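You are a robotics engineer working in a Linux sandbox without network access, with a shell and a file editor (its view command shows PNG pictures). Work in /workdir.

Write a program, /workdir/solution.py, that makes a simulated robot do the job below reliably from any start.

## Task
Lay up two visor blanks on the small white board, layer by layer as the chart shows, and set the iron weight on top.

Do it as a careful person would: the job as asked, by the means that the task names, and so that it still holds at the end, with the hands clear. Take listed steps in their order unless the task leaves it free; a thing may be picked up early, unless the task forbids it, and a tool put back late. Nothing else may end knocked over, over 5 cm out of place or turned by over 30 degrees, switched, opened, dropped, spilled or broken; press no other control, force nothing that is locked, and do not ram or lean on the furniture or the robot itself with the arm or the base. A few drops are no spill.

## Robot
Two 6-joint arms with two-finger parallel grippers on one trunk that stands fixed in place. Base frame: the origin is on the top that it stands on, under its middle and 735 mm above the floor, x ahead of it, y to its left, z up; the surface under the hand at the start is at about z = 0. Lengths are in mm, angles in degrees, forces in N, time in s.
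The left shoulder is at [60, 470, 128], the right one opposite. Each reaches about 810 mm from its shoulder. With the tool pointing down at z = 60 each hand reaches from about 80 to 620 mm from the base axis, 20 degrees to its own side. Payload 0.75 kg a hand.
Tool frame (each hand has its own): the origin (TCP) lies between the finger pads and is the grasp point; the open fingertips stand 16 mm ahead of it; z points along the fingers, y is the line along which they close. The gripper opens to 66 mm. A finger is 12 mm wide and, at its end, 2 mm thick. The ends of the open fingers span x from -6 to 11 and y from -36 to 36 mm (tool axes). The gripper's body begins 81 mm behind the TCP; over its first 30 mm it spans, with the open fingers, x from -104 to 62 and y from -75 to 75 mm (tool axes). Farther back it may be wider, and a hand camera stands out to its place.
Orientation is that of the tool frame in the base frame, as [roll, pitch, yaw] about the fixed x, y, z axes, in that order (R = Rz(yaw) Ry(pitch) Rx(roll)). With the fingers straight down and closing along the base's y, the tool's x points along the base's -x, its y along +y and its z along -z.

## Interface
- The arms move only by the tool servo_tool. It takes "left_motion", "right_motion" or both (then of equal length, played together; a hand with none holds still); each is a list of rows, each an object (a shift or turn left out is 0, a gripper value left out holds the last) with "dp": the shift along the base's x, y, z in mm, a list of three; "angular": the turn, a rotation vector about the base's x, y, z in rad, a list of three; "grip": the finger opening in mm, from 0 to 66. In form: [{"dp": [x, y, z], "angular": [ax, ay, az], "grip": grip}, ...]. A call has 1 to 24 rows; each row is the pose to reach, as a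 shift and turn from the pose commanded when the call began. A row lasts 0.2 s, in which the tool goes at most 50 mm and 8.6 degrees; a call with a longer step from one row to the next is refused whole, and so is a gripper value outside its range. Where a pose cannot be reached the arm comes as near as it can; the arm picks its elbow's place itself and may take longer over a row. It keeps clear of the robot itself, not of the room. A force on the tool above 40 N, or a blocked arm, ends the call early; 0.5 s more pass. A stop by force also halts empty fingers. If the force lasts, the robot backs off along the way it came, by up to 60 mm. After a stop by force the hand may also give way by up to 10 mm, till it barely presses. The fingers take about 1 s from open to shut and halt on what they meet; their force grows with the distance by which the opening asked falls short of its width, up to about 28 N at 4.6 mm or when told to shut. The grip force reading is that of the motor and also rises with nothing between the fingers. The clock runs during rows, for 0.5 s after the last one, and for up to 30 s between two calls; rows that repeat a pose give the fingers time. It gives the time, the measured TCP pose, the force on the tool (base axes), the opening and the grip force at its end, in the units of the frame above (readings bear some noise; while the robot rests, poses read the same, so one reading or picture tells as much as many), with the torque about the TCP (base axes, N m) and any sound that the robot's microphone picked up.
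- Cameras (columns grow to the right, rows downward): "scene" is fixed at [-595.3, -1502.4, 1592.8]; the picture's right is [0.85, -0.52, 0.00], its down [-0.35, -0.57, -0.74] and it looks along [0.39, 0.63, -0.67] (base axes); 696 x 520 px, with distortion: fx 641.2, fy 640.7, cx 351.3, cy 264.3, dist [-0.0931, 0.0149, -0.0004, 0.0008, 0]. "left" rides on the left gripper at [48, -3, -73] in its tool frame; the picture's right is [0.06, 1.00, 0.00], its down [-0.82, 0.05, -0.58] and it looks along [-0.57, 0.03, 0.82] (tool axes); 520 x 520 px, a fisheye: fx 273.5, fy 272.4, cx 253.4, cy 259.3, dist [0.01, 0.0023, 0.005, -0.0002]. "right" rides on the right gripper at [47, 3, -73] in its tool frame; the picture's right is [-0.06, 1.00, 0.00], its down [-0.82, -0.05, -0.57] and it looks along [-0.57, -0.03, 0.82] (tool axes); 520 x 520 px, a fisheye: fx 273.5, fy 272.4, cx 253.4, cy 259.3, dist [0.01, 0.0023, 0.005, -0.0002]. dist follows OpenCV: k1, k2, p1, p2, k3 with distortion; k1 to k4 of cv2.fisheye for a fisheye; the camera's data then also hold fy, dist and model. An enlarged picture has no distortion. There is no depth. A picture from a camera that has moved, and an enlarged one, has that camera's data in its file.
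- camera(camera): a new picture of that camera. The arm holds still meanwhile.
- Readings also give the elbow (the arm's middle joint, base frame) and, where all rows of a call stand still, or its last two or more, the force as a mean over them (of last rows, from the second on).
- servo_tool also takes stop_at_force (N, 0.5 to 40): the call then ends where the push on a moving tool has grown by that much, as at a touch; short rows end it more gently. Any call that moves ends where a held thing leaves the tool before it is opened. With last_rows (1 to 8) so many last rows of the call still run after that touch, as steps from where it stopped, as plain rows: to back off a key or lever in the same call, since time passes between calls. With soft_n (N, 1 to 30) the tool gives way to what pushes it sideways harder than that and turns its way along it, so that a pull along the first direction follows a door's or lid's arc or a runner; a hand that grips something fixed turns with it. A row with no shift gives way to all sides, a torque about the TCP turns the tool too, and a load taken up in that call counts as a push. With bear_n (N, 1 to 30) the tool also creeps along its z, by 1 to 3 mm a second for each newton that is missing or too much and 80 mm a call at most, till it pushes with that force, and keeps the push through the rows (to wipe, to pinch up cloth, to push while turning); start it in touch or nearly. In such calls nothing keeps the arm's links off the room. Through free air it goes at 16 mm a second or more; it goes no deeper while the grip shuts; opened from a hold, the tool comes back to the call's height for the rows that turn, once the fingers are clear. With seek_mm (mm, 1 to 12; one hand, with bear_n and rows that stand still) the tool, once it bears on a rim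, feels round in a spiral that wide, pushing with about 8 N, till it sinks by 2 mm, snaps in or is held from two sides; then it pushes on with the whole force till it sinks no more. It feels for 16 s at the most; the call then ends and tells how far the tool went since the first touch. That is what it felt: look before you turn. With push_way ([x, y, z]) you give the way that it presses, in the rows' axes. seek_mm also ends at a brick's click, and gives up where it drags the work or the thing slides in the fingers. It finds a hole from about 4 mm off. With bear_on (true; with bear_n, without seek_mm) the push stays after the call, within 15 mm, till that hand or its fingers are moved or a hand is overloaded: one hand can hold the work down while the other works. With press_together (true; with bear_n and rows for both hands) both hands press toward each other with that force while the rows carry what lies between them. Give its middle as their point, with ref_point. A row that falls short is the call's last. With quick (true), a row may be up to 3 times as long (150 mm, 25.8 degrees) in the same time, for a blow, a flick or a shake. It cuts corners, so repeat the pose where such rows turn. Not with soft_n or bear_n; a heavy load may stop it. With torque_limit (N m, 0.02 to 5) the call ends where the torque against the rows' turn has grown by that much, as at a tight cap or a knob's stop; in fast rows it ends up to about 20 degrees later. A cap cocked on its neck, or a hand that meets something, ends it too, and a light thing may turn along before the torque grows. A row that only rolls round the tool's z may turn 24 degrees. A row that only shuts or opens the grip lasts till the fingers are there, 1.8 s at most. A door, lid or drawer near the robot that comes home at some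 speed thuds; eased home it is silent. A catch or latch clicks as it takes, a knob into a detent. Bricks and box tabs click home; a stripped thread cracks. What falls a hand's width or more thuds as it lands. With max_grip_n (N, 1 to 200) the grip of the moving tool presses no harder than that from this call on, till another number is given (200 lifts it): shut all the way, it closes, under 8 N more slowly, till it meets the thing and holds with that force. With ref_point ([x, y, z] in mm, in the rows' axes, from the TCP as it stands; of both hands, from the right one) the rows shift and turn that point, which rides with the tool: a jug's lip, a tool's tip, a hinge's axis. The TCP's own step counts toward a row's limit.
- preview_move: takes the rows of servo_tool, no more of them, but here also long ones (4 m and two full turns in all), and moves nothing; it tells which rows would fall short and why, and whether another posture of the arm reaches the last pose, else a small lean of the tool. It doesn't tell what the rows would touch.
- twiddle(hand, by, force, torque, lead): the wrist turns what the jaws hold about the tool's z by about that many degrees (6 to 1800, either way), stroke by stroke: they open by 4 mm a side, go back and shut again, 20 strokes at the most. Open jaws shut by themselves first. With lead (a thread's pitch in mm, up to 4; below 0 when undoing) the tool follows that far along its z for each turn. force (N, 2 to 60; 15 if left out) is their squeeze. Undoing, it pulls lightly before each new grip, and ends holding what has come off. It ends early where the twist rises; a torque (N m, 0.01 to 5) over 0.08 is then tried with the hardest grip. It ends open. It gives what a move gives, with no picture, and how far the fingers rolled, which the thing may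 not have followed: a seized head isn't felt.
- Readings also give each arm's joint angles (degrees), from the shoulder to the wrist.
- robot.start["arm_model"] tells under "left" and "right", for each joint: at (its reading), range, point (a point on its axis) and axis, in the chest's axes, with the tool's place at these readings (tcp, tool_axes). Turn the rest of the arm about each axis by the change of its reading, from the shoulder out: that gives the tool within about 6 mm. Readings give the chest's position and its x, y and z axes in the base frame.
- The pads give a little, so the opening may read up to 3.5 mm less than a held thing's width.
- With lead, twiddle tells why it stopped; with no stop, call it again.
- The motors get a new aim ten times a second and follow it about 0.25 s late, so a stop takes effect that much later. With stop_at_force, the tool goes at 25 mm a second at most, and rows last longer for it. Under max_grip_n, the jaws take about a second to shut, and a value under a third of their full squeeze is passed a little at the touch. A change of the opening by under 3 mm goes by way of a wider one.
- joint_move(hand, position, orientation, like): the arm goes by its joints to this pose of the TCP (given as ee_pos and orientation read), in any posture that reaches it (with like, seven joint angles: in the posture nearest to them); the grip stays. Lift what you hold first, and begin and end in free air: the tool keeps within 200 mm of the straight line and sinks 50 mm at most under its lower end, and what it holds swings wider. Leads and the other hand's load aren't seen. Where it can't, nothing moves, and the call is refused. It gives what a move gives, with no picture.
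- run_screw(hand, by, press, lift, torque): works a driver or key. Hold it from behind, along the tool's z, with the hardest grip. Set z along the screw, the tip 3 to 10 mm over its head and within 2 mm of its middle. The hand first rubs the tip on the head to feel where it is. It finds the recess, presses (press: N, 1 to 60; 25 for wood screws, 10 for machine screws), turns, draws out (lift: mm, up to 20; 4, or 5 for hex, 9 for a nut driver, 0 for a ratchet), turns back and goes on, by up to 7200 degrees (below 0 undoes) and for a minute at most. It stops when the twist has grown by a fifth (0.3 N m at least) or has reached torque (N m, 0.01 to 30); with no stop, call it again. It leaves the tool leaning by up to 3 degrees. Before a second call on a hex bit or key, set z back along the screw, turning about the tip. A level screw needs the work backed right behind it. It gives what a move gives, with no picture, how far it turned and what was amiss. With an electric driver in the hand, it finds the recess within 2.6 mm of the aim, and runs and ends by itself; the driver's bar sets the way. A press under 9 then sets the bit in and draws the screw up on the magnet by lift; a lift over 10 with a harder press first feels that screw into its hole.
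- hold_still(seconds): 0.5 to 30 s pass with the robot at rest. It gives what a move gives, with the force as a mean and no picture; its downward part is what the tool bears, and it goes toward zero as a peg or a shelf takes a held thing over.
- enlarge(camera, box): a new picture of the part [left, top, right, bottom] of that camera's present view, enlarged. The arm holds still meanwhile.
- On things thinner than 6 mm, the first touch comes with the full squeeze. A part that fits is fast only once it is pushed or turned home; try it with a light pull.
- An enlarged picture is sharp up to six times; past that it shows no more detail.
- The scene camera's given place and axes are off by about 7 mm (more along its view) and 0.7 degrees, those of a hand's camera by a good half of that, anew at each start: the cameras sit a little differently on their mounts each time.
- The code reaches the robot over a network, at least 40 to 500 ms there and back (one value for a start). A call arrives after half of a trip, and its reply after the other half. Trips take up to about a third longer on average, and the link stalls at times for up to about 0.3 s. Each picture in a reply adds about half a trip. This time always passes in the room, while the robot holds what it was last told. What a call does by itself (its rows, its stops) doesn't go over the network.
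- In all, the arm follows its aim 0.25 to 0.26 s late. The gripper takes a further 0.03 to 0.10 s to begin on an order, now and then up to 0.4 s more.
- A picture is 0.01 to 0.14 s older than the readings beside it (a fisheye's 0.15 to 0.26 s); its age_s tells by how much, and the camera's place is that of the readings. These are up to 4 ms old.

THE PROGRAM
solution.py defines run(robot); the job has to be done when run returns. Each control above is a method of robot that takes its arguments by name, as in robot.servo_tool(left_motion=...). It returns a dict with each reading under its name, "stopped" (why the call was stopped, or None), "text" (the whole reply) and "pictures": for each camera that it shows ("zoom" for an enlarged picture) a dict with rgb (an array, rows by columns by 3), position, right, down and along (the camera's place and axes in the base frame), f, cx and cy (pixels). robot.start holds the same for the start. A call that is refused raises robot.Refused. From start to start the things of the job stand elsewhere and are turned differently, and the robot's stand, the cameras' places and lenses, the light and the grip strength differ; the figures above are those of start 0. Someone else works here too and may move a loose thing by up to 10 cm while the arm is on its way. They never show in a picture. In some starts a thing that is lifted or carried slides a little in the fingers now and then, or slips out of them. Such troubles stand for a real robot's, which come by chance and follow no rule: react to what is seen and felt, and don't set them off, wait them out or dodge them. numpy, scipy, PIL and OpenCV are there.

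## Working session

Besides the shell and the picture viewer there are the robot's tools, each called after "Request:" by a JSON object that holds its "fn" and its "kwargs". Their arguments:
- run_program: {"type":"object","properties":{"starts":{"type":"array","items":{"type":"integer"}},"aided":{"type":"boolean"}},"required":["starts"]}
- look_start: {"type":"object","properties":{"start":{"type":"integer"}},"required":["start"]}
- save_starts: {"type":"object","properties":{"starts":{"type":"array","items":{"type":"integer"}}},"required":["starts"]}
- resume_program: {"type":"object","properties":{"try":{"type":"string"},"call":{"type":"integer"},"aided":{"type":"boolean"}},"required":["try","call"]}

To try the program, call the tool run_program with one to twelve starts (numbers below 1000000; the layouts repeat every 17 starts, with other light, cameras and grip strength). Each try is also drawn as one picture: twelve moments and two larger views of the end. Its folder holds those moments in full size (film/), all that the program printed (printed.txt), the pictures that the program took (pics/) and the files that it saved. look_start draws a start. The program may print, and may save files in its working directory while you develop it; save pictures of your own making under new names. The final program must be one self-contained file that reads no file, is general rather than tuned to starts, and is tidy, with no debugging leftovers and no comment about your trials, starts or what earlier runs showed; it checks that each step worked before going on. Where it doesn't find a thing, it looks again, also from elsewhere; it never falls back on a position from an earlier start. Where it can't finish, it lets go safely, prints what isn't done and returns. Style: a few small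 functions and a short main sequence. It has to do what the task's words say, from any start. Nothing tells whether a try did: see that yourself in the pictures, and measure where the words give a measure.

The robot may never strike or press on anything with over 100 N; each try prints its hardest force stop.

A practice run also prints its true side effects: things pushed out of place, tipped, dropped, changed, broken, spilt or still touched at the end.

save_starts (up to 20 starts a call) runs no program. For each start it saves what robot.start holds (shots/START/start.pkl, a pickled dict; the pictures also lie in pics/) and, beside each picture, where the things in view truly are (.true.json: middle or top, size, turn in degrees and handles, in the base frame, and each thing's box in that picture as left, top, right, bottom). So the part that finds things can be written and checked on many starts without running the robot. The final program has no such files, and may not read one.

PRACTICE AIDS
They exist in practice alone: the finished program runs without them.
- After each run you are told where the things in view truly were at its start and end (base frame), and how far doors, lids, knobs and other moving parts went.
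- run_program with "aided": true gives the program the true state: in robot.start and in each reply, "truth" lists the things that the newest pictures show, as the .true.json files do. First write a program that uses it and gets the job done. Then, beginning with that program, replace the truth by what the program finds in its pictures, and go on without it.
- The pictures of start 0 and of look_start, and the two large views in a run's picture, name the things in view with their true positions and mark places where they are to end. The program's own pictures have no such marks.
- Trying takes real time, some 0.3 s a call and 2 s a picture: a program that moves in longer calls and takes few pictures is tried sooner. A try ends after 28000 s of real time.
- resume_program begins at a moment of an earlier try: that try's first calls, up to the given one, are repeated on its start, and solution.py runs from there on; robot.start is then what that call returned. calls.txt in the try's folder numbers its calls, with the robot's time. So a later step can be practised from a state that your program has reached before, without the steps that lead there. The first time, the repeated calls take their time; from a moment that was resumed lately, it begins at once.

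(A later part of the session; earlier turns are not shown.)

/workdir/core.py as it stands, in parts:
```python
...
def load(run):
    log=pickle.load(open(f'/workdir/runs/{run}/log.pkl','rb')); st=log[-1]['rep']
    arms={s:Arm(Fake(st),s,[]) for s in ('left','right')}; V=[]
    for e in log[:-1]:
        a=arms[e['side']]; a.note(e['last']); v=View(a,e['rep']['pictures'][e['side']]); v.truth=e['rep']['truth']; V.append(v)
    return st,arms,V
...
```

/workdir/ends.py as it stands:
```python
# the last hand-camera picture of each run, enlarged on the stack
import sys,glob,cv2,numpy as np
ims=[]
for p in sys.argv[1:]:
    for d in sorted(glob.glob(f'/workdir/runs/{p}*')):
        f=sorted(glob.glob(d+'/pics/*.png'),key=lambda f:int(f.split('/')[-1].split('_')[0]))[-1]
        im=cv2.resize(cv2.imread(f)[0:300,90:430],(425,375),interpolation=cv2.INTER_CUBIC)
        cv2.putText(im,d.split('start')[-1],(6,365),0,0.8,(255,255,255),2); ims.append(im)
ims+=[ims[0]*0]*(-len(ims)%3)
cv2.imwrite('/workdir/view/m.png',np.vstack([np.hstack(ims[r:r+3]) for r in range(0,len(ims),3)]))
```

View /workdir/view/m.png

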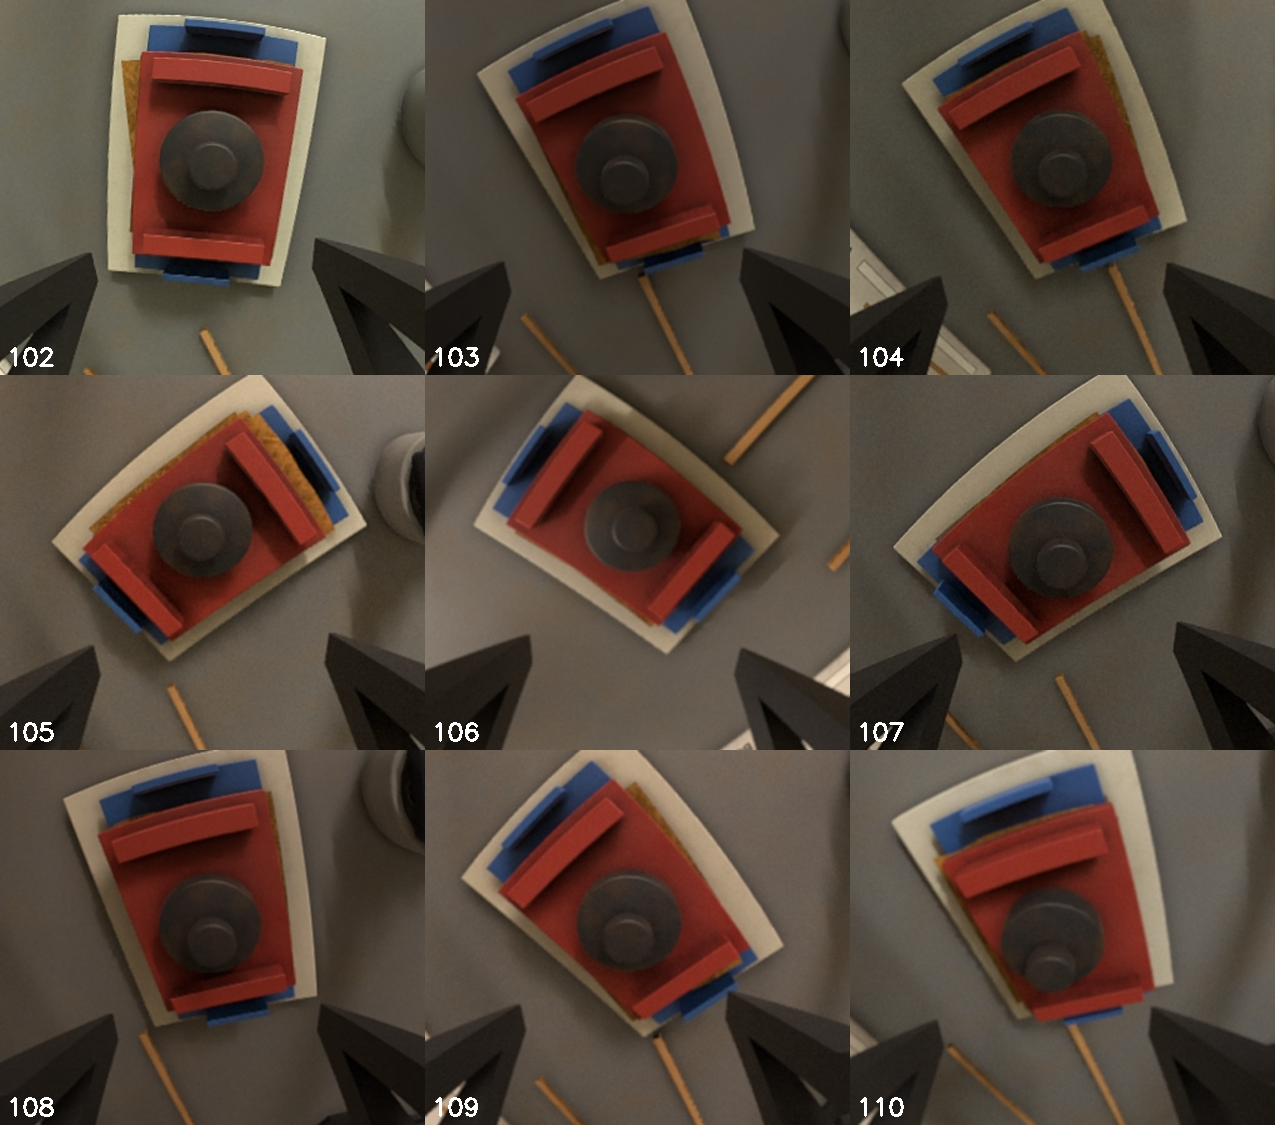

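Request:
{"fn": "run_program", "kwargs": {"starts": [111,112,113,114,115,116,117,118]}}

```text
start 111: the program ran to its end; ended at 963 s after 392 calls; force stops 0; side effects: none; picture: runs/042_start111/film.png
truly, at the start (base frame, mm): sheath piece middle [255.0, 245.0, 7.0], its own corners [[305.0, 176.0, 12.0], [305.0, 315.0, 12.0], [207.0, 316.0, 1.0], [206.0, 174.0, 1.0]], 100% lying open; sheath piece middle [255.0, 415.0, 7.0], its own corners [[305.0, 345.0, 12.0], [304.0, 485.0, 12.0], [205.0, 485.0, 1.0], [204.0, 344.0, 1.0]], 100% lying open; sheath piece middle [395.0, 245.0, 7.0], its own corners [[445.0, 174.0, 12.0], [443.0, 315.0, 12.0], [346.0, 315.0, 1.0], [346.0, 175.0, 1.0]], 100% lying open; sheath piece middle [395.0, 415.0, 7.0], its own corners [[445.0, 345.0, 12.0], [444.0, 485.0, 12.0], [344.0, 486.0, 1.0], [344.0, 345.0, 1.0]], 100% lying open; fibre pad middle [430.0, 110.0, 7.0]; fibre pad middle [430.0, 15.0, 7.0]; fibre pad middle [430.0, -80.0, 7.0]; fibre pad middle [405.0, -176.0, 7.0]; blue parting plate middle [172.0, -261.0, 11.0], turned -8.0 degrees; red press plate middle [515.0, -349.0, 13.0], turned -167.0 degrees; iron weight middle [192.0, -381.0, 23.0], turned -162.0 degrees; small white board middle [211.0, -22.0, 8.0], turned 57.0 degrees; layer chart middle [623.0, -3.0, 133.0], turned -91.0 degrees
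truly, at the end (base frame, mm): sheath piece middle [212.0, -18.0, 17.0], its own corners [[214.0, -103.0, 17.0], [294.0, 10.0, 17.0], [214.0, 68.0, 17.0], [131.0, -47.0, 17.0]], 100% lying open; sheath piece middle [210.0, -25.0, 42.0], its own corners [[208.0, 60.0, 42.0], [129.0, -55.0, 43.0], [211.0, -111.0, 41.0], [292.0, 3.0, 41.0]], 100% lying open; sheath piece middle [213.0, -28.0, 26.0], its own corners [[217.0, -115.0, 24.0], [292.0, 3.0, 24.0], [210.0, 57.0, 27.0], [135.0, -60.0, 27.0]], 100% lying open; sheath piece middle [214.0, -24.0, 32.0], its own corners [[202.0, 60.0, 34.0], [137.0, -62.0, 34.0], [226.0, -110.0, 30.0], [291.0, 14.0, 31.0]], 100% lying open; fibre pad middle [231.0, 4.0, 37.0]; fibre pad middle [195.0, -51.0, 37.0]; blue parting plate middle [214.0, -20.0, 38.0], turned 57.0 degrees; red press plate middle [213.0, -19.0, 56.0], turned 55.0 degrees; iron weight middle [212.0, -23.0, 75.0], turned 54.0 degrees; small white board middle [211.0, -22.0, 8.0], turned 57.0 degrees
Trying again: the iron weight has been moved
Both blanks are laid up, with the weight on top.

start 112: the program ran to its end; ended at 784 s after 359 calls; force stops 0; side effects: none; picture: runs/042_start112/film.png
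truly, at the start (base frame, mm): sheath piece middle [255.0, 245.0, 7.0], its own corners [[305.0, 176.0, 12.0], [305.0, 315.0, 12.0], [207.0, 316.0, 1.0], [206.0, 174.0, 1.0]], 100% lying open; sheath piece middle [255.0, 415.0, 7.0], its own corners [[305.0, 345.0, 12.0], [304.0, 485.0, 12.0], [205.0, 485.0, 1.0], [204.0, 344.0, 1.0]], 100% lying open; sheath piece middle [395.0, 245.0, 7.0], its own corners [[445.0, 174.0, 12.0], [443.0, 315.0, 12.0], [346.0, 315.0, 1.0], [346.0, 175.0, 1.0]], 100% lying open; sheath piece middle [395.0, 415.0, 7.0], its own corners [[445.0, 345.0, 12.0], [444.0, 485.0, 12.0], [344.0, 486.0, 1.0], [344.0, 345.0, 1.0]], 100% lying open; fibre pad middle [430.0, 110.0, 7.0]; fibre pad middle [430.0, 15.0, 7.0]; fibre pad middle [430.0, -80.0, 7.0]; fibre pad middle [405.0, -176.0, 7.0]; blue parting plate middle [133.0, -200.0, 11.0], turned -140.0 degrees; red press plate middle [388.0, -406.0, 13.0], turned 83.0 degrees; iron weight middle [216.0, -357.0, 23.0], turned 147.0 degrees; small white board middle [289.0, 52.0, 8.0], turned -84.0 degrees; layer chart middle [601.0, 143.0, 133.0], turned -93.0 degrees
truly, at the end (base frame, mm): sheath piece middle [285.0, 55.0, 17.0], its own corners [[338.0, -11.0, 17.0], [332.0, 126.0, 17.0], [233.0, 124.0, 17.0], [239.0, -16.0, 17.0]], 100% lying open; sheath piece middle [285.0, 48.0, 26.0], its own corners [[344.0, -14.0, 26.0], [325.0, 124.0, 26.0], [226.0, 111.0, 26.0], [243.0, -26.0, 26.0]], 100% lying open; sheath piece middle [287.0, 49.0, 42.0], its own corners [[344.0, -17.0, 41.0], [329.0, 123.0, 41.0], [232.0, 113.0, 42.0], [246.0, -25.0, 43.0]], 100% lying open; sheath piece middle [286.0, 48.0, 32.0], its own corners [[345.0, -15.0, 32.0], [328.0, 123.0, 32.0],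 [227.0, 113.0, 32.0], [244.0, -28.0, 33.0]], 100% lying open; fibre pad middle [284.0, 84.0, 37.0]; fibre pad middle [289.0, 19.0, 37.0]; blue parting plate middle [287.0, 52.0, 38.0], turned 96.0 degrees; red press plate middle [287.0, 51.0, 55.0], turned 96.0 degrees; iron weight middle [289.0, 54.0, 75.0], turned 66.0 degrees; small white board middle [289.0, 52.0, 8.0], turned -84.0 degrees
Both blanks are laid up, with the weight on top.

start 113: the program ran to its end; ended at 749 s after 373 calls; force stops 0; side effects: none; picture: runs/042_start113/film.png
truly, at the start (base frame, mm): sheath piece middle [255.0, 245.0, 7.0], its own corners [[305.0, 176.0, 12.0], [305.0, 315.0, 12.0], [207.0, 316.0, 1.0], [206.0, 174.0, 1.0]], 100% lying open; sheath piece middle [255.0, 415.0, 7.0], its own corners [[305.0, 345.0, 12.0], [304.0, 485.0, 12.0], [205.0, 485.0, 1.0], [204.0, 344.0, 1.0]], 100% lying open; sheath piece middle [395.0, 245.0, 7.0], its own corners [[445.0, 174.0, 12.0], [443.0, 315.0, 12.0], [346.0, 315.0, 1.0], [346.0, 175.0, 1.0]], 100% lying open; sheath piece middle [395.0, 415.0, 7.0], its own corners [[445.0, 345.0, 12.0], [444.0, 485.0, 12.0], [344.0, 486.0, 1.0], [344.0, 345.0, 1.0]], 100% lying open; fibre pad middle [430.0, 110.0, 7.0]; fibre pad middle [430.0, 15.0, 7.0]; fibre pad middle [430.0, -80.0, 7.0]; fibre pad middle [405.0, -176.0, 7.0]; blue parting plate middle [194.0, -165.0, 11.0], turned 2.0 degrees; red press plate middle [417.0, -319.0, 13.0], turned 154.0 degrees; iron weight middle [197.0, -322.0, 23.0], turned 165.0 degrees; small white board middle [230.0, 36.0, 8.0], turned -101.0 degrees; layer chart middle [617.0, -32.0, 133.0], turned -90.0 degrees
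truly, at the end (base frame, mm): sheath piece middle [225.0, 41.0, 26.0], its own corners [[257.0, -38.0, 27.0], [291.0, 96.0, 25.0], [196.0, 122.0, 25.0], [160.0, -16.0, 27.0]], 100% lying open; sheath piece middle [226.0, 34.0, 32.0], its own corners [[262.0, -45.0, 33.0], [289.0, 92.0, 31.0], [191.0, 112.0, 32.0], [161.0, -25.0, 34.0]], 100% lying open; sheath piece middle [228.0, 34.0, 42.0], its own corners [[266.0, -43.0, 45.0], [290.0, 93.0, 41.0], [191.0, 113.0, 39.0], [166.0, -26.0, 43.0]], 100% lying open; fibre pad middle [237.0, 67.0, 36.0]; fibre pad middle [226.0, 2.0, 38.0]; blue parting plate middle [231.0, 37.0, 38.0], turned 79.0 degrees; red press plate middle [229.0, 37.0, 55.0], turned 80.0 degrees; iron weight middle [230.0, 42.0, 75.0], turned -115.0 degrees; small white board middle [230.0, 36.0, 8.0], turned -101.0 degrees
Both blanks are laid up, with the weight on top.

start 114: the program ran to its end; ended at 802 s after 379 calls; force stops 0; side effects: none; picture: runs/042_start114/film.png
truly, at the start (base frame, mm): sheath piece middle [255.0, 245.0, 7.0], its own corners [[305.0, 176.0, 12.0], [305.0, 315.0, 12.0], [207.0, 316.0, 1.0], [206.0, 174.0, 1.0]], 100% lying open; sheath piece middle [255.0, 415.0, 7.0], its own corners [[305.0, 345.0, 12.0], [304.0, 485.0, 12.0], [205.0, 485.0, 1.0], [204.0, 344.0, 1.0]], 100% lying open; sheath piece middle [395.0, 245.0, 7.0], its own corners [[445.0, 174.0, 12.0], [443.0, 315.0, 12.0], [346.0, 315.0, 1.0], [346.0, 175.0, 1.0]], 100% lying open; sheath piece middle [395.0, 415.0, 7.0], its own corners [[445.0, 345.0, 12.0], [444.0, 485.0, 12.0], [344.0, 486.0, 1.0], [344.0, 345.0, 1.0]], 100% lying open; fibre pad middle [430.0, 110.0, 7.0]; fibre pad middle [430.0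, 15.0, 7.0]; fibre pad middle [430.0, -80.0, 7.0]; fibre pad middle [405.0, -176.0, 7.0]; blue parting plate middle [94.0, -231.0, 11.0], turned -49.0 degrees; red press plate middle [515.0, -351.0, 13.0], turned -143.0 degrees; iron weight middle [315.0, -352.0, 23.0], turned 164.0 degrees; small white board middle [251.0, 58.0, 8.0], turned -88.0 degrees; layer chart middle [624.0, 59.0, 133.0], turned -89.0 degrees
truly, at the end (base frame, mm): sheath piece middle [250.0, 53.0, 42.0], its own corners [[296.0, -20.0, 42.0], [302.0, 120.0, 40.0], [205.0, 125.0, 42.0], [198.0, -13.0, 44.0]], 100% lying open; sheath piece middle [248.0, 54.0, 32.0], its own corners [[296.0, -17.0, 32.0], [301.0, 121.0, 31.0], [201.0, 127.0, 32.0], [195.0, -14.0, 34.0]], 100% lying open; fibre pad middle [253.0, 89.0, 37.0]; blue parting plate middle [249.0, 57.0, 38.0], turned 92.0 degrees; red press plate middle [256.0, 56.0, 55.0], turned 91.0 degrees; iron weight middle [252.0, 61.0, 75.0], turned -105.0 degrees; small white board middle [251.0, 58.0, 8.0], turned -88.0 degrees
Both blanks are laid up, with the weight on top.

start 115: the program ran to its end; ended at 877 s after 364 calls; force stops 0; side effects: none; picture: runs/042_start115/film.png
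truly, at the start (base frame, mm): sheath piece middle [255.0, 195.0, 7.0], its own corners [[305.0, 126.0, 12.0], [305.0, 265.0, 12.0], [207.0, 266.0, 1.0], [206.0, 124.0, 1.0]], 100% lying open; sheath piece middle [255.0, 365.0, 7.0], its own corners [[305.0, 295.0, 12.0], [304.0, 435.0, 12.0], [205.0, 435.0, 1.0], [204.0, 294.0, 1.0]], 100% lying open; sheath piece middle [395.0, 195.0, 7.0], its own corners [[445.0, 124.0, 12.0], [443.0, 265.0, 12.0], [346.0, 265.0, 1.0], [346.0, 125.0, 1.0]], 100% lying open; sheath piece middle [395.0, 365.0, 7.0], its own corners [[445.0, 295.0, 12.0], [444.0, 435.0, 12.0], [344.0, 436.0, 1.0], [344.0, 295.0, 1.0]], 100% lying open; fibre pad middle [430.0, 60.0, 7.0]; fibre pad middle [430.0, -35.0, 7.0]; fibre pad middle [430.0, -130.0, 7.0]; fibre pad middle [405.0, -226.0, 7.0]; blue parting plate middle [237.0, -253.0, 11.0], turned 180.0 degrees; red press plate middle [550.0, -339.0, 13.0], turned -166.0 degrees; iron weight middle [256.0, -486.0, 23.0], turned 113.0 degrees; small white board middle [188.0, -50.0, 8.0], turned 62.0 degrees; layer chart middle [580.0, -35.0, 133.0], turned -90.0 degrees
truly, at the end (base frame, mm): sheath piece middle [189.0, -46.0, 26.0], its own corners [[198.0, -131.0, 28.0], [268.0, -11.0, 26.0], [183.0, 40.0, 24.0], [110.0, -82.0, 26.0]], 100% lying open; sheath piece middle [186.0, -49.0, 32.0], its own corners [[203.0, -134.0, 34.0], [261.0, -6.0, 32.0], [171.0, 35.0, 30.0], [110.0, -91.0, 32.0]], 100% lying open; sheath piece middle [195.0, -46.0, 17.0], its own corners [[207.0, -133.0, 17.0], [270.0, -8.0, 17.0], [184.0, 38.0, 17.0], [120.0, -85.0, 17.0]], 100% lying open; sheath piece middle [191.0, -47.0, 42.0], its own corners [[200.0, -133.0, 43.0], [269.0, -13.0, 41.0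], [183.0, 39.0, 41.0], [112.0, -83.0, 42.0]], 100% lying open; fibre pad middle [202.0, -16.0, 36.0]; fibre pad middle [205.0, -25.0, 21.0]; fibre pad middle [175.0, -78.0, 37.0]; blue parting plate middle [187.0, -50.0, 38.0], turned 62.0 degrees; red press plate middle [191.0, -48.0, 55.0], turned 62.0 degrees; iron weight middle [189.0, -46.0, 75.0], turned 176.0 degrees; small white board middle [188.0, -50.0, 8.0], turned 62.0 degrees
Both blanks are laid up, with the weight on top.

start 116: the program ran to its end; ended at 757 s after 368 calls; force stops 0; side effects: none; picture: runs/042_start116/film.png
truly, at the start (base frame, mm): sheath piece middle [255.0, 245.0, 7.0], its own corners [[305.0, 176.0, 12.0], [305.0, 315.0, 12.0], [207.0, 316.0, 1.0], [206.0, 174.0, 1.0]], 100% lying open; sheath piece middle [255.0, 415.0, 7.0], its own corners [[305.0, 345.0, 12.0], [304.0, 485.0, 12.0], [205.0, 485.0, 1.0], [204.0, 344.0, 1.0]], 100% lying open; sheath piece middle [395.0, 245.0, 7.0], its own corners [[445.0, 174.0, 12.0], [443.0, 314.0, 12.0], [346.0, 314.0, 1.0], [346.0, 175.0, 1.0]], 100% lying open; sheath piece middle [395.0, 415.0, 7.0], its own corners [[445.0, 345.0, 12.0], [444.0, 484.0, 12.0], [344.0, 486.0, 1.0], [344.0, 345.0, 1.0]], 100% lying open; fibre pad middle [430.0, 110.0, 7.0]; fibre pad middle [430.0, 15.0, 7.0]; fibre pad middle [430.0, -80.0, 7.0]; fibre pad middle [405.0, -176.0, 7.0]; blue parting plate middle [171.0, -157.0, 11.0], turned 169.0 degrees; red press plate middle [384.0, -406.0, 13.0], turned 4.0 degrees; iron weight middle [196.0, -343.0, 23.0], turned 25.0 degrees; small white board middle [242.0, 52.0, 8.0], turned -81.0 degrees; layer chart middle [604.0, 105.0, 133.0], turned -96.0 degrees
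truly, at the end (base frame, mm): sheath piece middle [243.0, 52.0, 26.0], its own corners [[303.0, -9.0, 25.0], [282.0, 128.0, 25.0], [184.0, 115.0, 27.0], [205.0, -26.0, 27.0]], 100% lying open; sheath piece middle [243.0, 53.0, 17.0], its own corners [[304.0, -8.0, 17.0], [282.0, 131.0, 17.0], [184.0, 115.0, 17.0], [203.0, -24.0, 17.0]], 100% lying open; sheath piece middle [238.0, 51.0, 42.0], its own corners [[299.0, -11.0, 41.0], [274.0, 127.0, 41.0], [178.0, 111.0, 45.0], [201.0, -26.0, 43.0]], 100% lying open; sheath piece middle [235.0, 52.0, 32.0], its own corners [[294.0, -11.0, 32.0], [276.0, 127.0, 31.0], [176.0, 116.0, 33.0], [193.0, -24.0, 34.0]], 100% lying open; fibre pad middle [238.0, 86.0, 37.0]; fibre pad middle [236.0, 83.0, 21.0]; fibre pad middle [244.0, 21.0, 37.0]; fibre pad middle [245.0, 19.0, 22.0]; blue parting plate middle [245.0, 53.0, 38.0], turned -81.0 degrees; red press plate middle [242.0, 50.0, 55.0], turned -81.0 degrees; iron weight middle [242.0, 53.0, 75.0], turned -34.0 degrees; small white board middle [242.0, 52.0, 8.0], turned -81.0 degrees
Both blanks are laid up, with the weight on top.

start 117: the program ran to its end; ended at 795 s after 365 calls; force stops 0; side effects: none; picture: runs/042_start117/film.png
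truly, at the start (base frame, mm): sheath piece middle [255.0, 245.0, 7.0], its own corners [[305.0, 176.0, 12.0], [305.0, 315.0, 12.0], [207.0, 316.0, 1.0], [206.0, 174.0, 1.0]], 100% lying open; sheath piece middle [255.0, 415.0, 7.0], its own corners [[305.0, 345.0, 12.0], [304.0, 485.0, 12.0], [205.0, 485.0, 1.0], [204.0, 344.0, 1.0]], 100% lying open; sheath piece middle [395.0, 245.0, 7.0], its own corners [[445.0, 174.0, 12.0], [443.0, 315.0, 12.0], [346.0, 315.0, 1.0], [346.0, 175.0, 1.0]], 100% lying open; sheath piece middle [395.0, 415.0, 7.0], its own corners [[445.0, 345.0, 12.0], [444.0, 485.0, 12.0], [344.0, 486.0, 1.0], [344.0, 345.0, 1.0]], 100% lying open; fibre pad middle [430.0, 110.0, 7.0]; fibre pad middle [430.0, 15.0, 7.0]; fibre pad middle [430.0, -80.0, 7.0]; fibre pad middle [405.0, -176.0, 7.0]; blue parting plate middle [122.0, -201.0, 11.0], turned 16.0 degrees; red press plate middle [429.0, -417.0, 13.0], turned -68.0 degrees; iron weight middle [153.0, -339.0, 23.0], turned 7.0 degrees; small white board middle [198.0, 12.0, 8.0], turned 28.0 degrees; layer chart middle [603.0, 85.0, 133.0], turned -82.0 degrees
truly, at the end (base frame, mm): sheath piece middle [194.0, 16.0, 17.0], its own corners [[230.0, 93.0, 17.0], [109.0, 26.0, 17.0], [155.0, -61.0, 17.0], [280.0, 7.0, 17.0]], 100% lying open; sheath piece middle [194.0, 18.0, 26.0], its own corners [[237.0, 93.0, 25.0], [110.0, 34.0, 24.0], [152.0, -56.0, 26.0], [280.0, 1.0, 27.0]], 100% lying open; sheath piece middle [195.0, 15.0, 42.0], its own corners [[235.0, 92.0, 42.0], [111.0, 26.0, 38.0], [156.0, -61.0, 42.0], [280.0, 4.0, 45.0]], 100% lying open; sheath piece middle [199.0, 13.0, 32.0], its own corners [[238.0, 90.0, 32.0], [114.0, 26.0, 31.0], [159.0, -65.0, 33.0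], [285.0, 0.0, 34.0]], 100% lying open; fibre pad middle [228.0, 31.0, 37.0]; fibre pad middle [171.0, -3.0, 36.0]; fibre pad middle [169.0, -5.0, 21.0]; fibre pad middle [226.0, 29.0, 22.0]; blue parting plate middle [195.0, 13.0, 38.0], turned -152.0 degrees; red press plate middle [198.0, 16.0, 55.0], turned 28.0 degrees; iron weight middle [193.0, 13.0, 75.0], turned 155.0 degrees; small white board middle [198.0, 12.0, 8.0], turned 28.0 degrees
Both blanks are laid up, with the weight on top.

start 118: the program ran to its end; ended at 829 s after 384 calls; force stops 0; side effects: none; picture: runs/042_start118/film.png
truly, at the start (base frame, mm): sheath piece middle [255.0, 245.0, 7.0], its own corners [[305.0, 176.0, 12.0], [305.0, 315.0, 12.0], [207.0, 316.0, 1.0], [206.0, 174.0, 1.0]], 100% lying open; sheath piece middle [255.0, 415.0, 7.0], its own corners [[305.0, 345.0, 12.0], [304.0, 485.0, 12.0], [205.0, 485.0, 1.0], [204.0, 344.0, 1.0]], 100% lying open; sheath piece middle [395.0, 245.0, 7.0], its own corners [[445.0, 174.0, 12.0], [443.0, 315.0, 12.0], [346.0, 315.0, 1.0], [346.0, 175.0, 1.0]], 100% lying open; sheath piece middle [395.0, 415.0, 7.0], its own corners [[445.0, 345.0, 12.0], [444.0, 485.0, 12.0], [344.0, 486.0, 1.0], [344.0, 345.0, 1.0]], 100% lying open; fibre pad middle [430.0, 110.0, 7.0]; fibre pad middle [430.0, 15.0, 7.0]; fibre pad middle [430.0, -80.0, 7.0]; fibre pad middle [405.0, -176.0, 7.0]; blue parting plate middle [72.0, -215.0, 11.0], turned -87.0 degrees; red press plate middle [393.0, -276.0, 13.0], turned -16.0 degrees; iron weight middle [212.0, -431.0, 23.0], turned -19.0 degrees; small white board middle [283.0, 35.0, 8.0], turned -84.0 degrees; layer chart middle [611.0, 118.0, 133.0], turned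 -92.0 degrees
truly, at the end (base frame, mm): sheath piece middle [280.0, 36.0, 26.0], its own corners [[337.0, -29.0, 25.0], [323.0, 111.0, 26.0], [224.0, 101.0, 26.0], [236.0, -39.0, 26.0]], 100% lying open; sheath piece middle [284.0, 33.0, 42.0], its own corners [[342.0, -32.0, 41.0], [326.0, 108.0, 43.0], [228.0, 97.0, 44.0], [243.0, -41.0, 42.0]], 100% lying open; sheath piece middle [282.0, 31.0, 32.0], its own corners [[341.0, -32.0, 32.0], [322.0, 106.0, 32.0], [222.0, 95.0, 33.0], [240.0, -45.0, 33.0]], 100% lying open; fibre pad middle [279.0, 68.0, 37.0]; blue parting plate middle [283.0, 36.0, 38.0], turned 96.0 degrees; red press plate middle [283.0, 34.0, 55.0], turned -84.0 degrees; iron weight middle [285.0, 32.0, 75.0], turned -105.0 degrees; small white board middle [283.0, 35.0, 8.0], turned -84.0 degrees
Trying again: the iron weight has been moved
Both blanks are laid up, with the weight on top.
```

```bash
cd /workdir; python3 ends.py 042; grep -v -E "servo_tool$|camera$" runs/041_start106/calls.txt | head; ls runs/041_start106/pics/*.png | wc -l
```

```text
1 0.8 s joint_move
2 1.7 s joint_move
86
```

View /workdir/view/m.png

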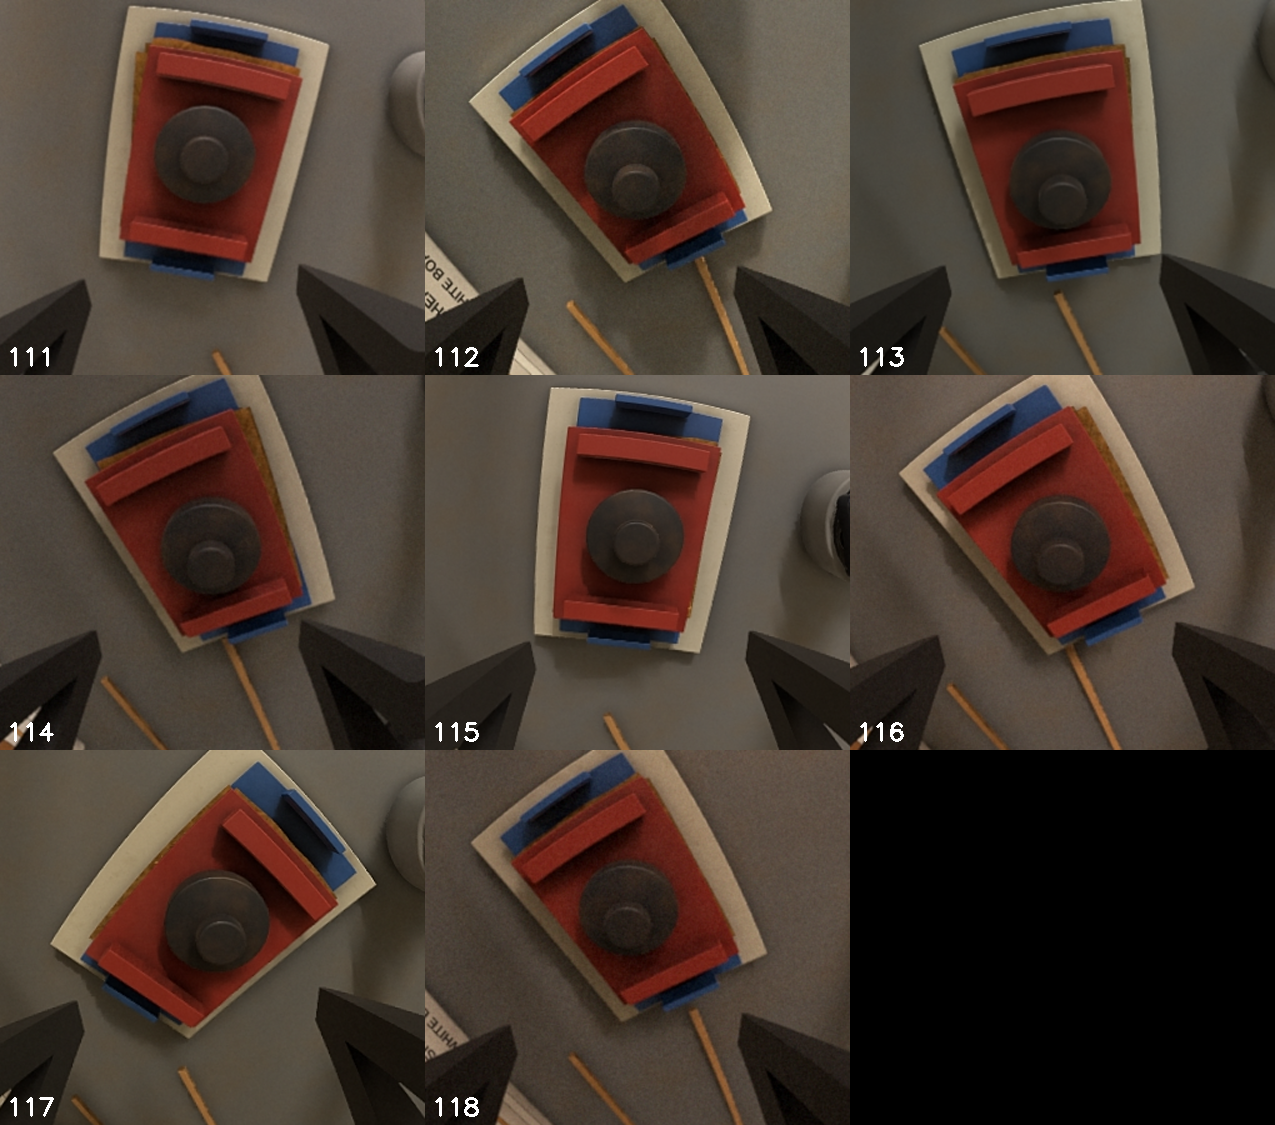

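```bash
cd /workdir; python3 - <<'E'
import glob,cv2,numpy as np
F=sorted(glob.glob('runs/041_start106/pics/*.png'),key=lambda f:int(f.split('/')[-1].split('_')[0]))[31:]
ims=[]
for f in F:
    im=cv2.resize(cv2.imread(f)[0:400,60:460],(160,160),interpolation=cv2.INTER_AREA); cv2.putText(im,f.split('/')[-1][:5],(2,154),0,0.45,(255,255,255),1); ims.append(im)
ims+=[ims[0]*0]*(-len(ims)%8)
cv2.imwrite('view/m.png',np.vstack([np.hstack(ims[r:r+8]) for r in range(0,len(ims),8)]))
E
grep -n -i -E "start [0-9]|trial|earlier|debug|TODO|truth|open\(|pickle|layout" solution.py; grep -n "print(" solution.py; sed -n 1,16p solution.py; tail -24 solution.py
```

```text
1142:        print("No way to move the", layer[0])
1149:            print("Trying again:", trouble)
1205:        print("Both blanks are laid up, with the weight on top.")
1207:        print("Stopped: %s. Not laid: %s." % (trouble, ", ".join(layer[0] for layer in left)))
"""Lay up two visor blanks on the white board and weigh them down.

The hand cameras first survey the table, which also calibrates both arms. Then each layer of the chart is
picked up, laid on the stack, looked at, and put right if need be.
"""
import contextlib
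import functools
import itertools

import cv2
import numpy as np
from scipy.ndimage import map_coordinates
from scipy.optimize import least_squares
from scipy.spatial.transform import Rotation


        raise Trouble("the red plate has slid out of its place")


# ---------------------------------------------------------------- the job

def run(robot):
    arms, room = set_up(robot)
    left = list(LAYERS)
    try:
        for arm in arms:
            arm.wake()
        survey(arms, room)
        board = next(thing for thing in room if thing.kind == "white board")
        while left:
            arm = lay(arms, board, left[0])
            if len(left) == 1:
                check_press(arm, board)
            left.pop(0)
        print("Both blanks are laid up, with the weight on top.")
    except (Trouble, robot.Refused) as trouble:
        print("Stopped: %s. Not laid: %s." % (trouble, ", ".join(layer[0] for layer in left)))
    for arm in arms:
        with contextlib.suppress(Trouble):
            arm.park()
```

View /workdir/view/m.png

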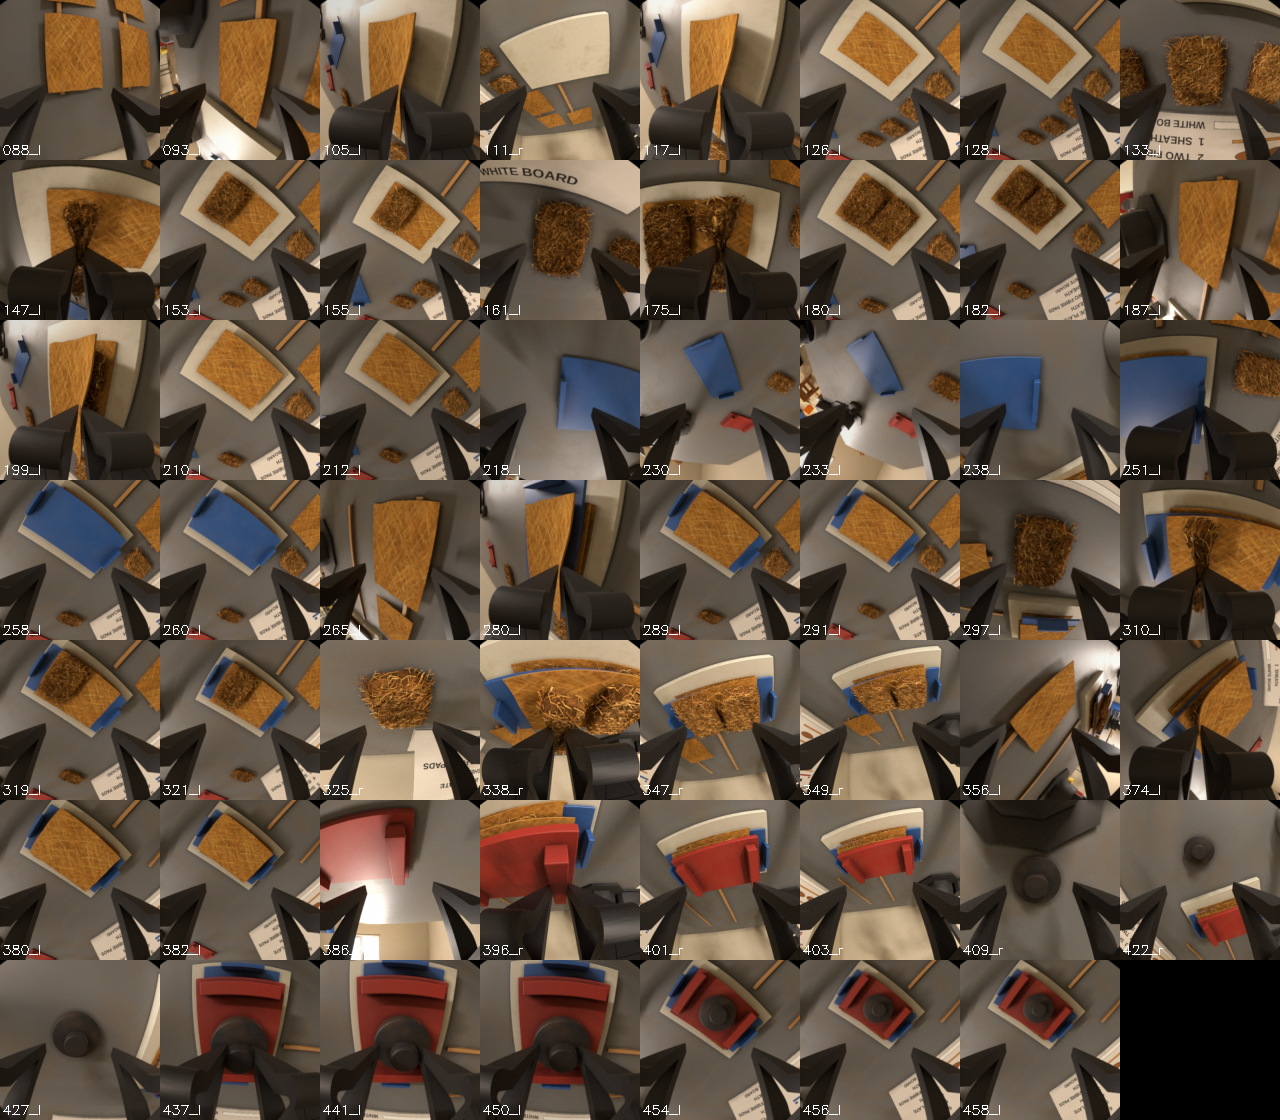

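```bash
cd /workdir; python3 - <<'E'
import glob,cv2,json,numpy as np
ims=[]
for d in sorted(glob.glob('runs/04[12]_*')):
    F=sorted(glob.glob(d+'/pics/*.png'),key=lambda f:int(f.split('/')[-1].split('_')[0]))
    Z=[json.load(open(f[:-3]+'json'))['position'][2] for f in F]
    first=next(i for i in range(20,len(F)) if Z[i]<125); best=None
    for f,z in zip(F[first:],Z[first:]):
        im=cv2.imread(f); c=im[60:200,190:320].astype(float)
        if (c[...,0]>1.25*c[...,2]).mean()>0.3: break          # the blue plate has come into play
        g=np.sqrt(cv2.cornerMinEigenVal(np.log(cv2.GaussianBlur(c[...,2],(0,0),.8)+4).astype(np.float32),5).clip(0))
        s=(cv2.blur(g,(9,9))>0.029).mean()
        if z>170 and (best is None or s>best[0]): best=(s,im)
    im=cv2.resize(best[1][0:280,110:410],(214,200),interpolation=cv2.INTER_AREA); cv2.putText(im,d.split('start')[-1],(4,194),0,0.55,(255,255,255),2); ims.append(im)
ims+=[ims[0]*0]*(-len(ims)%6)
cv2.imwrite('view/m.png',np.vstack([np.hstack(ims[r:r+6]) for r in range(0,len(ims),6)]))
E
cmp solution.py runs/042_start118/solution.py && echo "solution.py is the tested file"
```

```text
solution.py is the tested file
```

View /workdir/view/m.png

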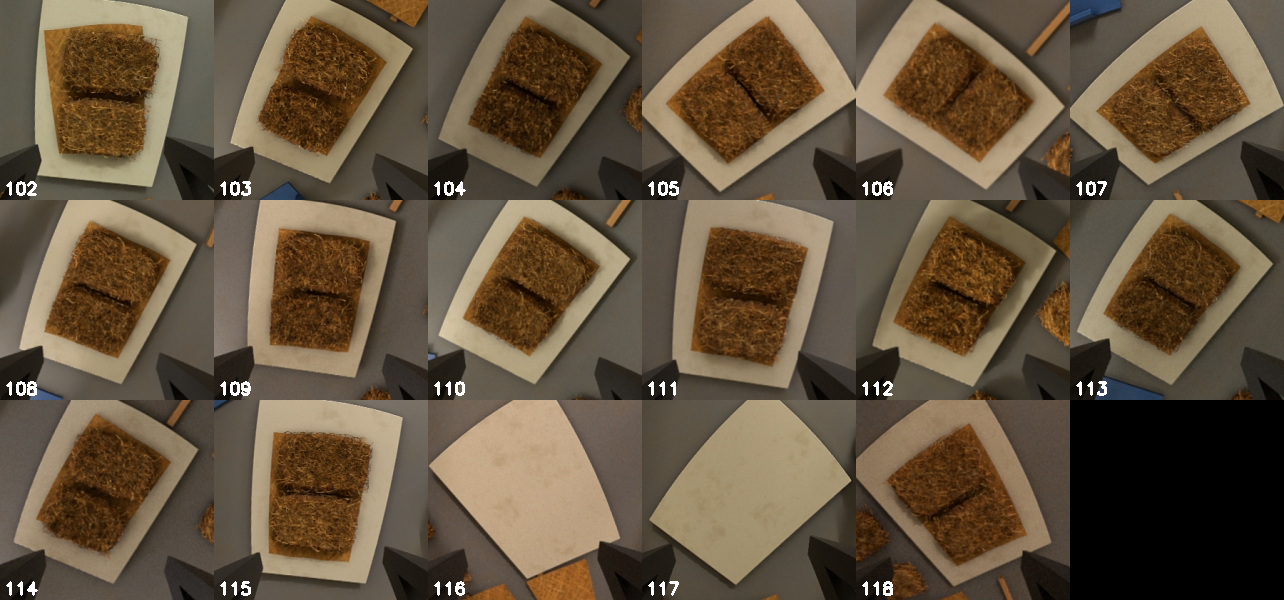

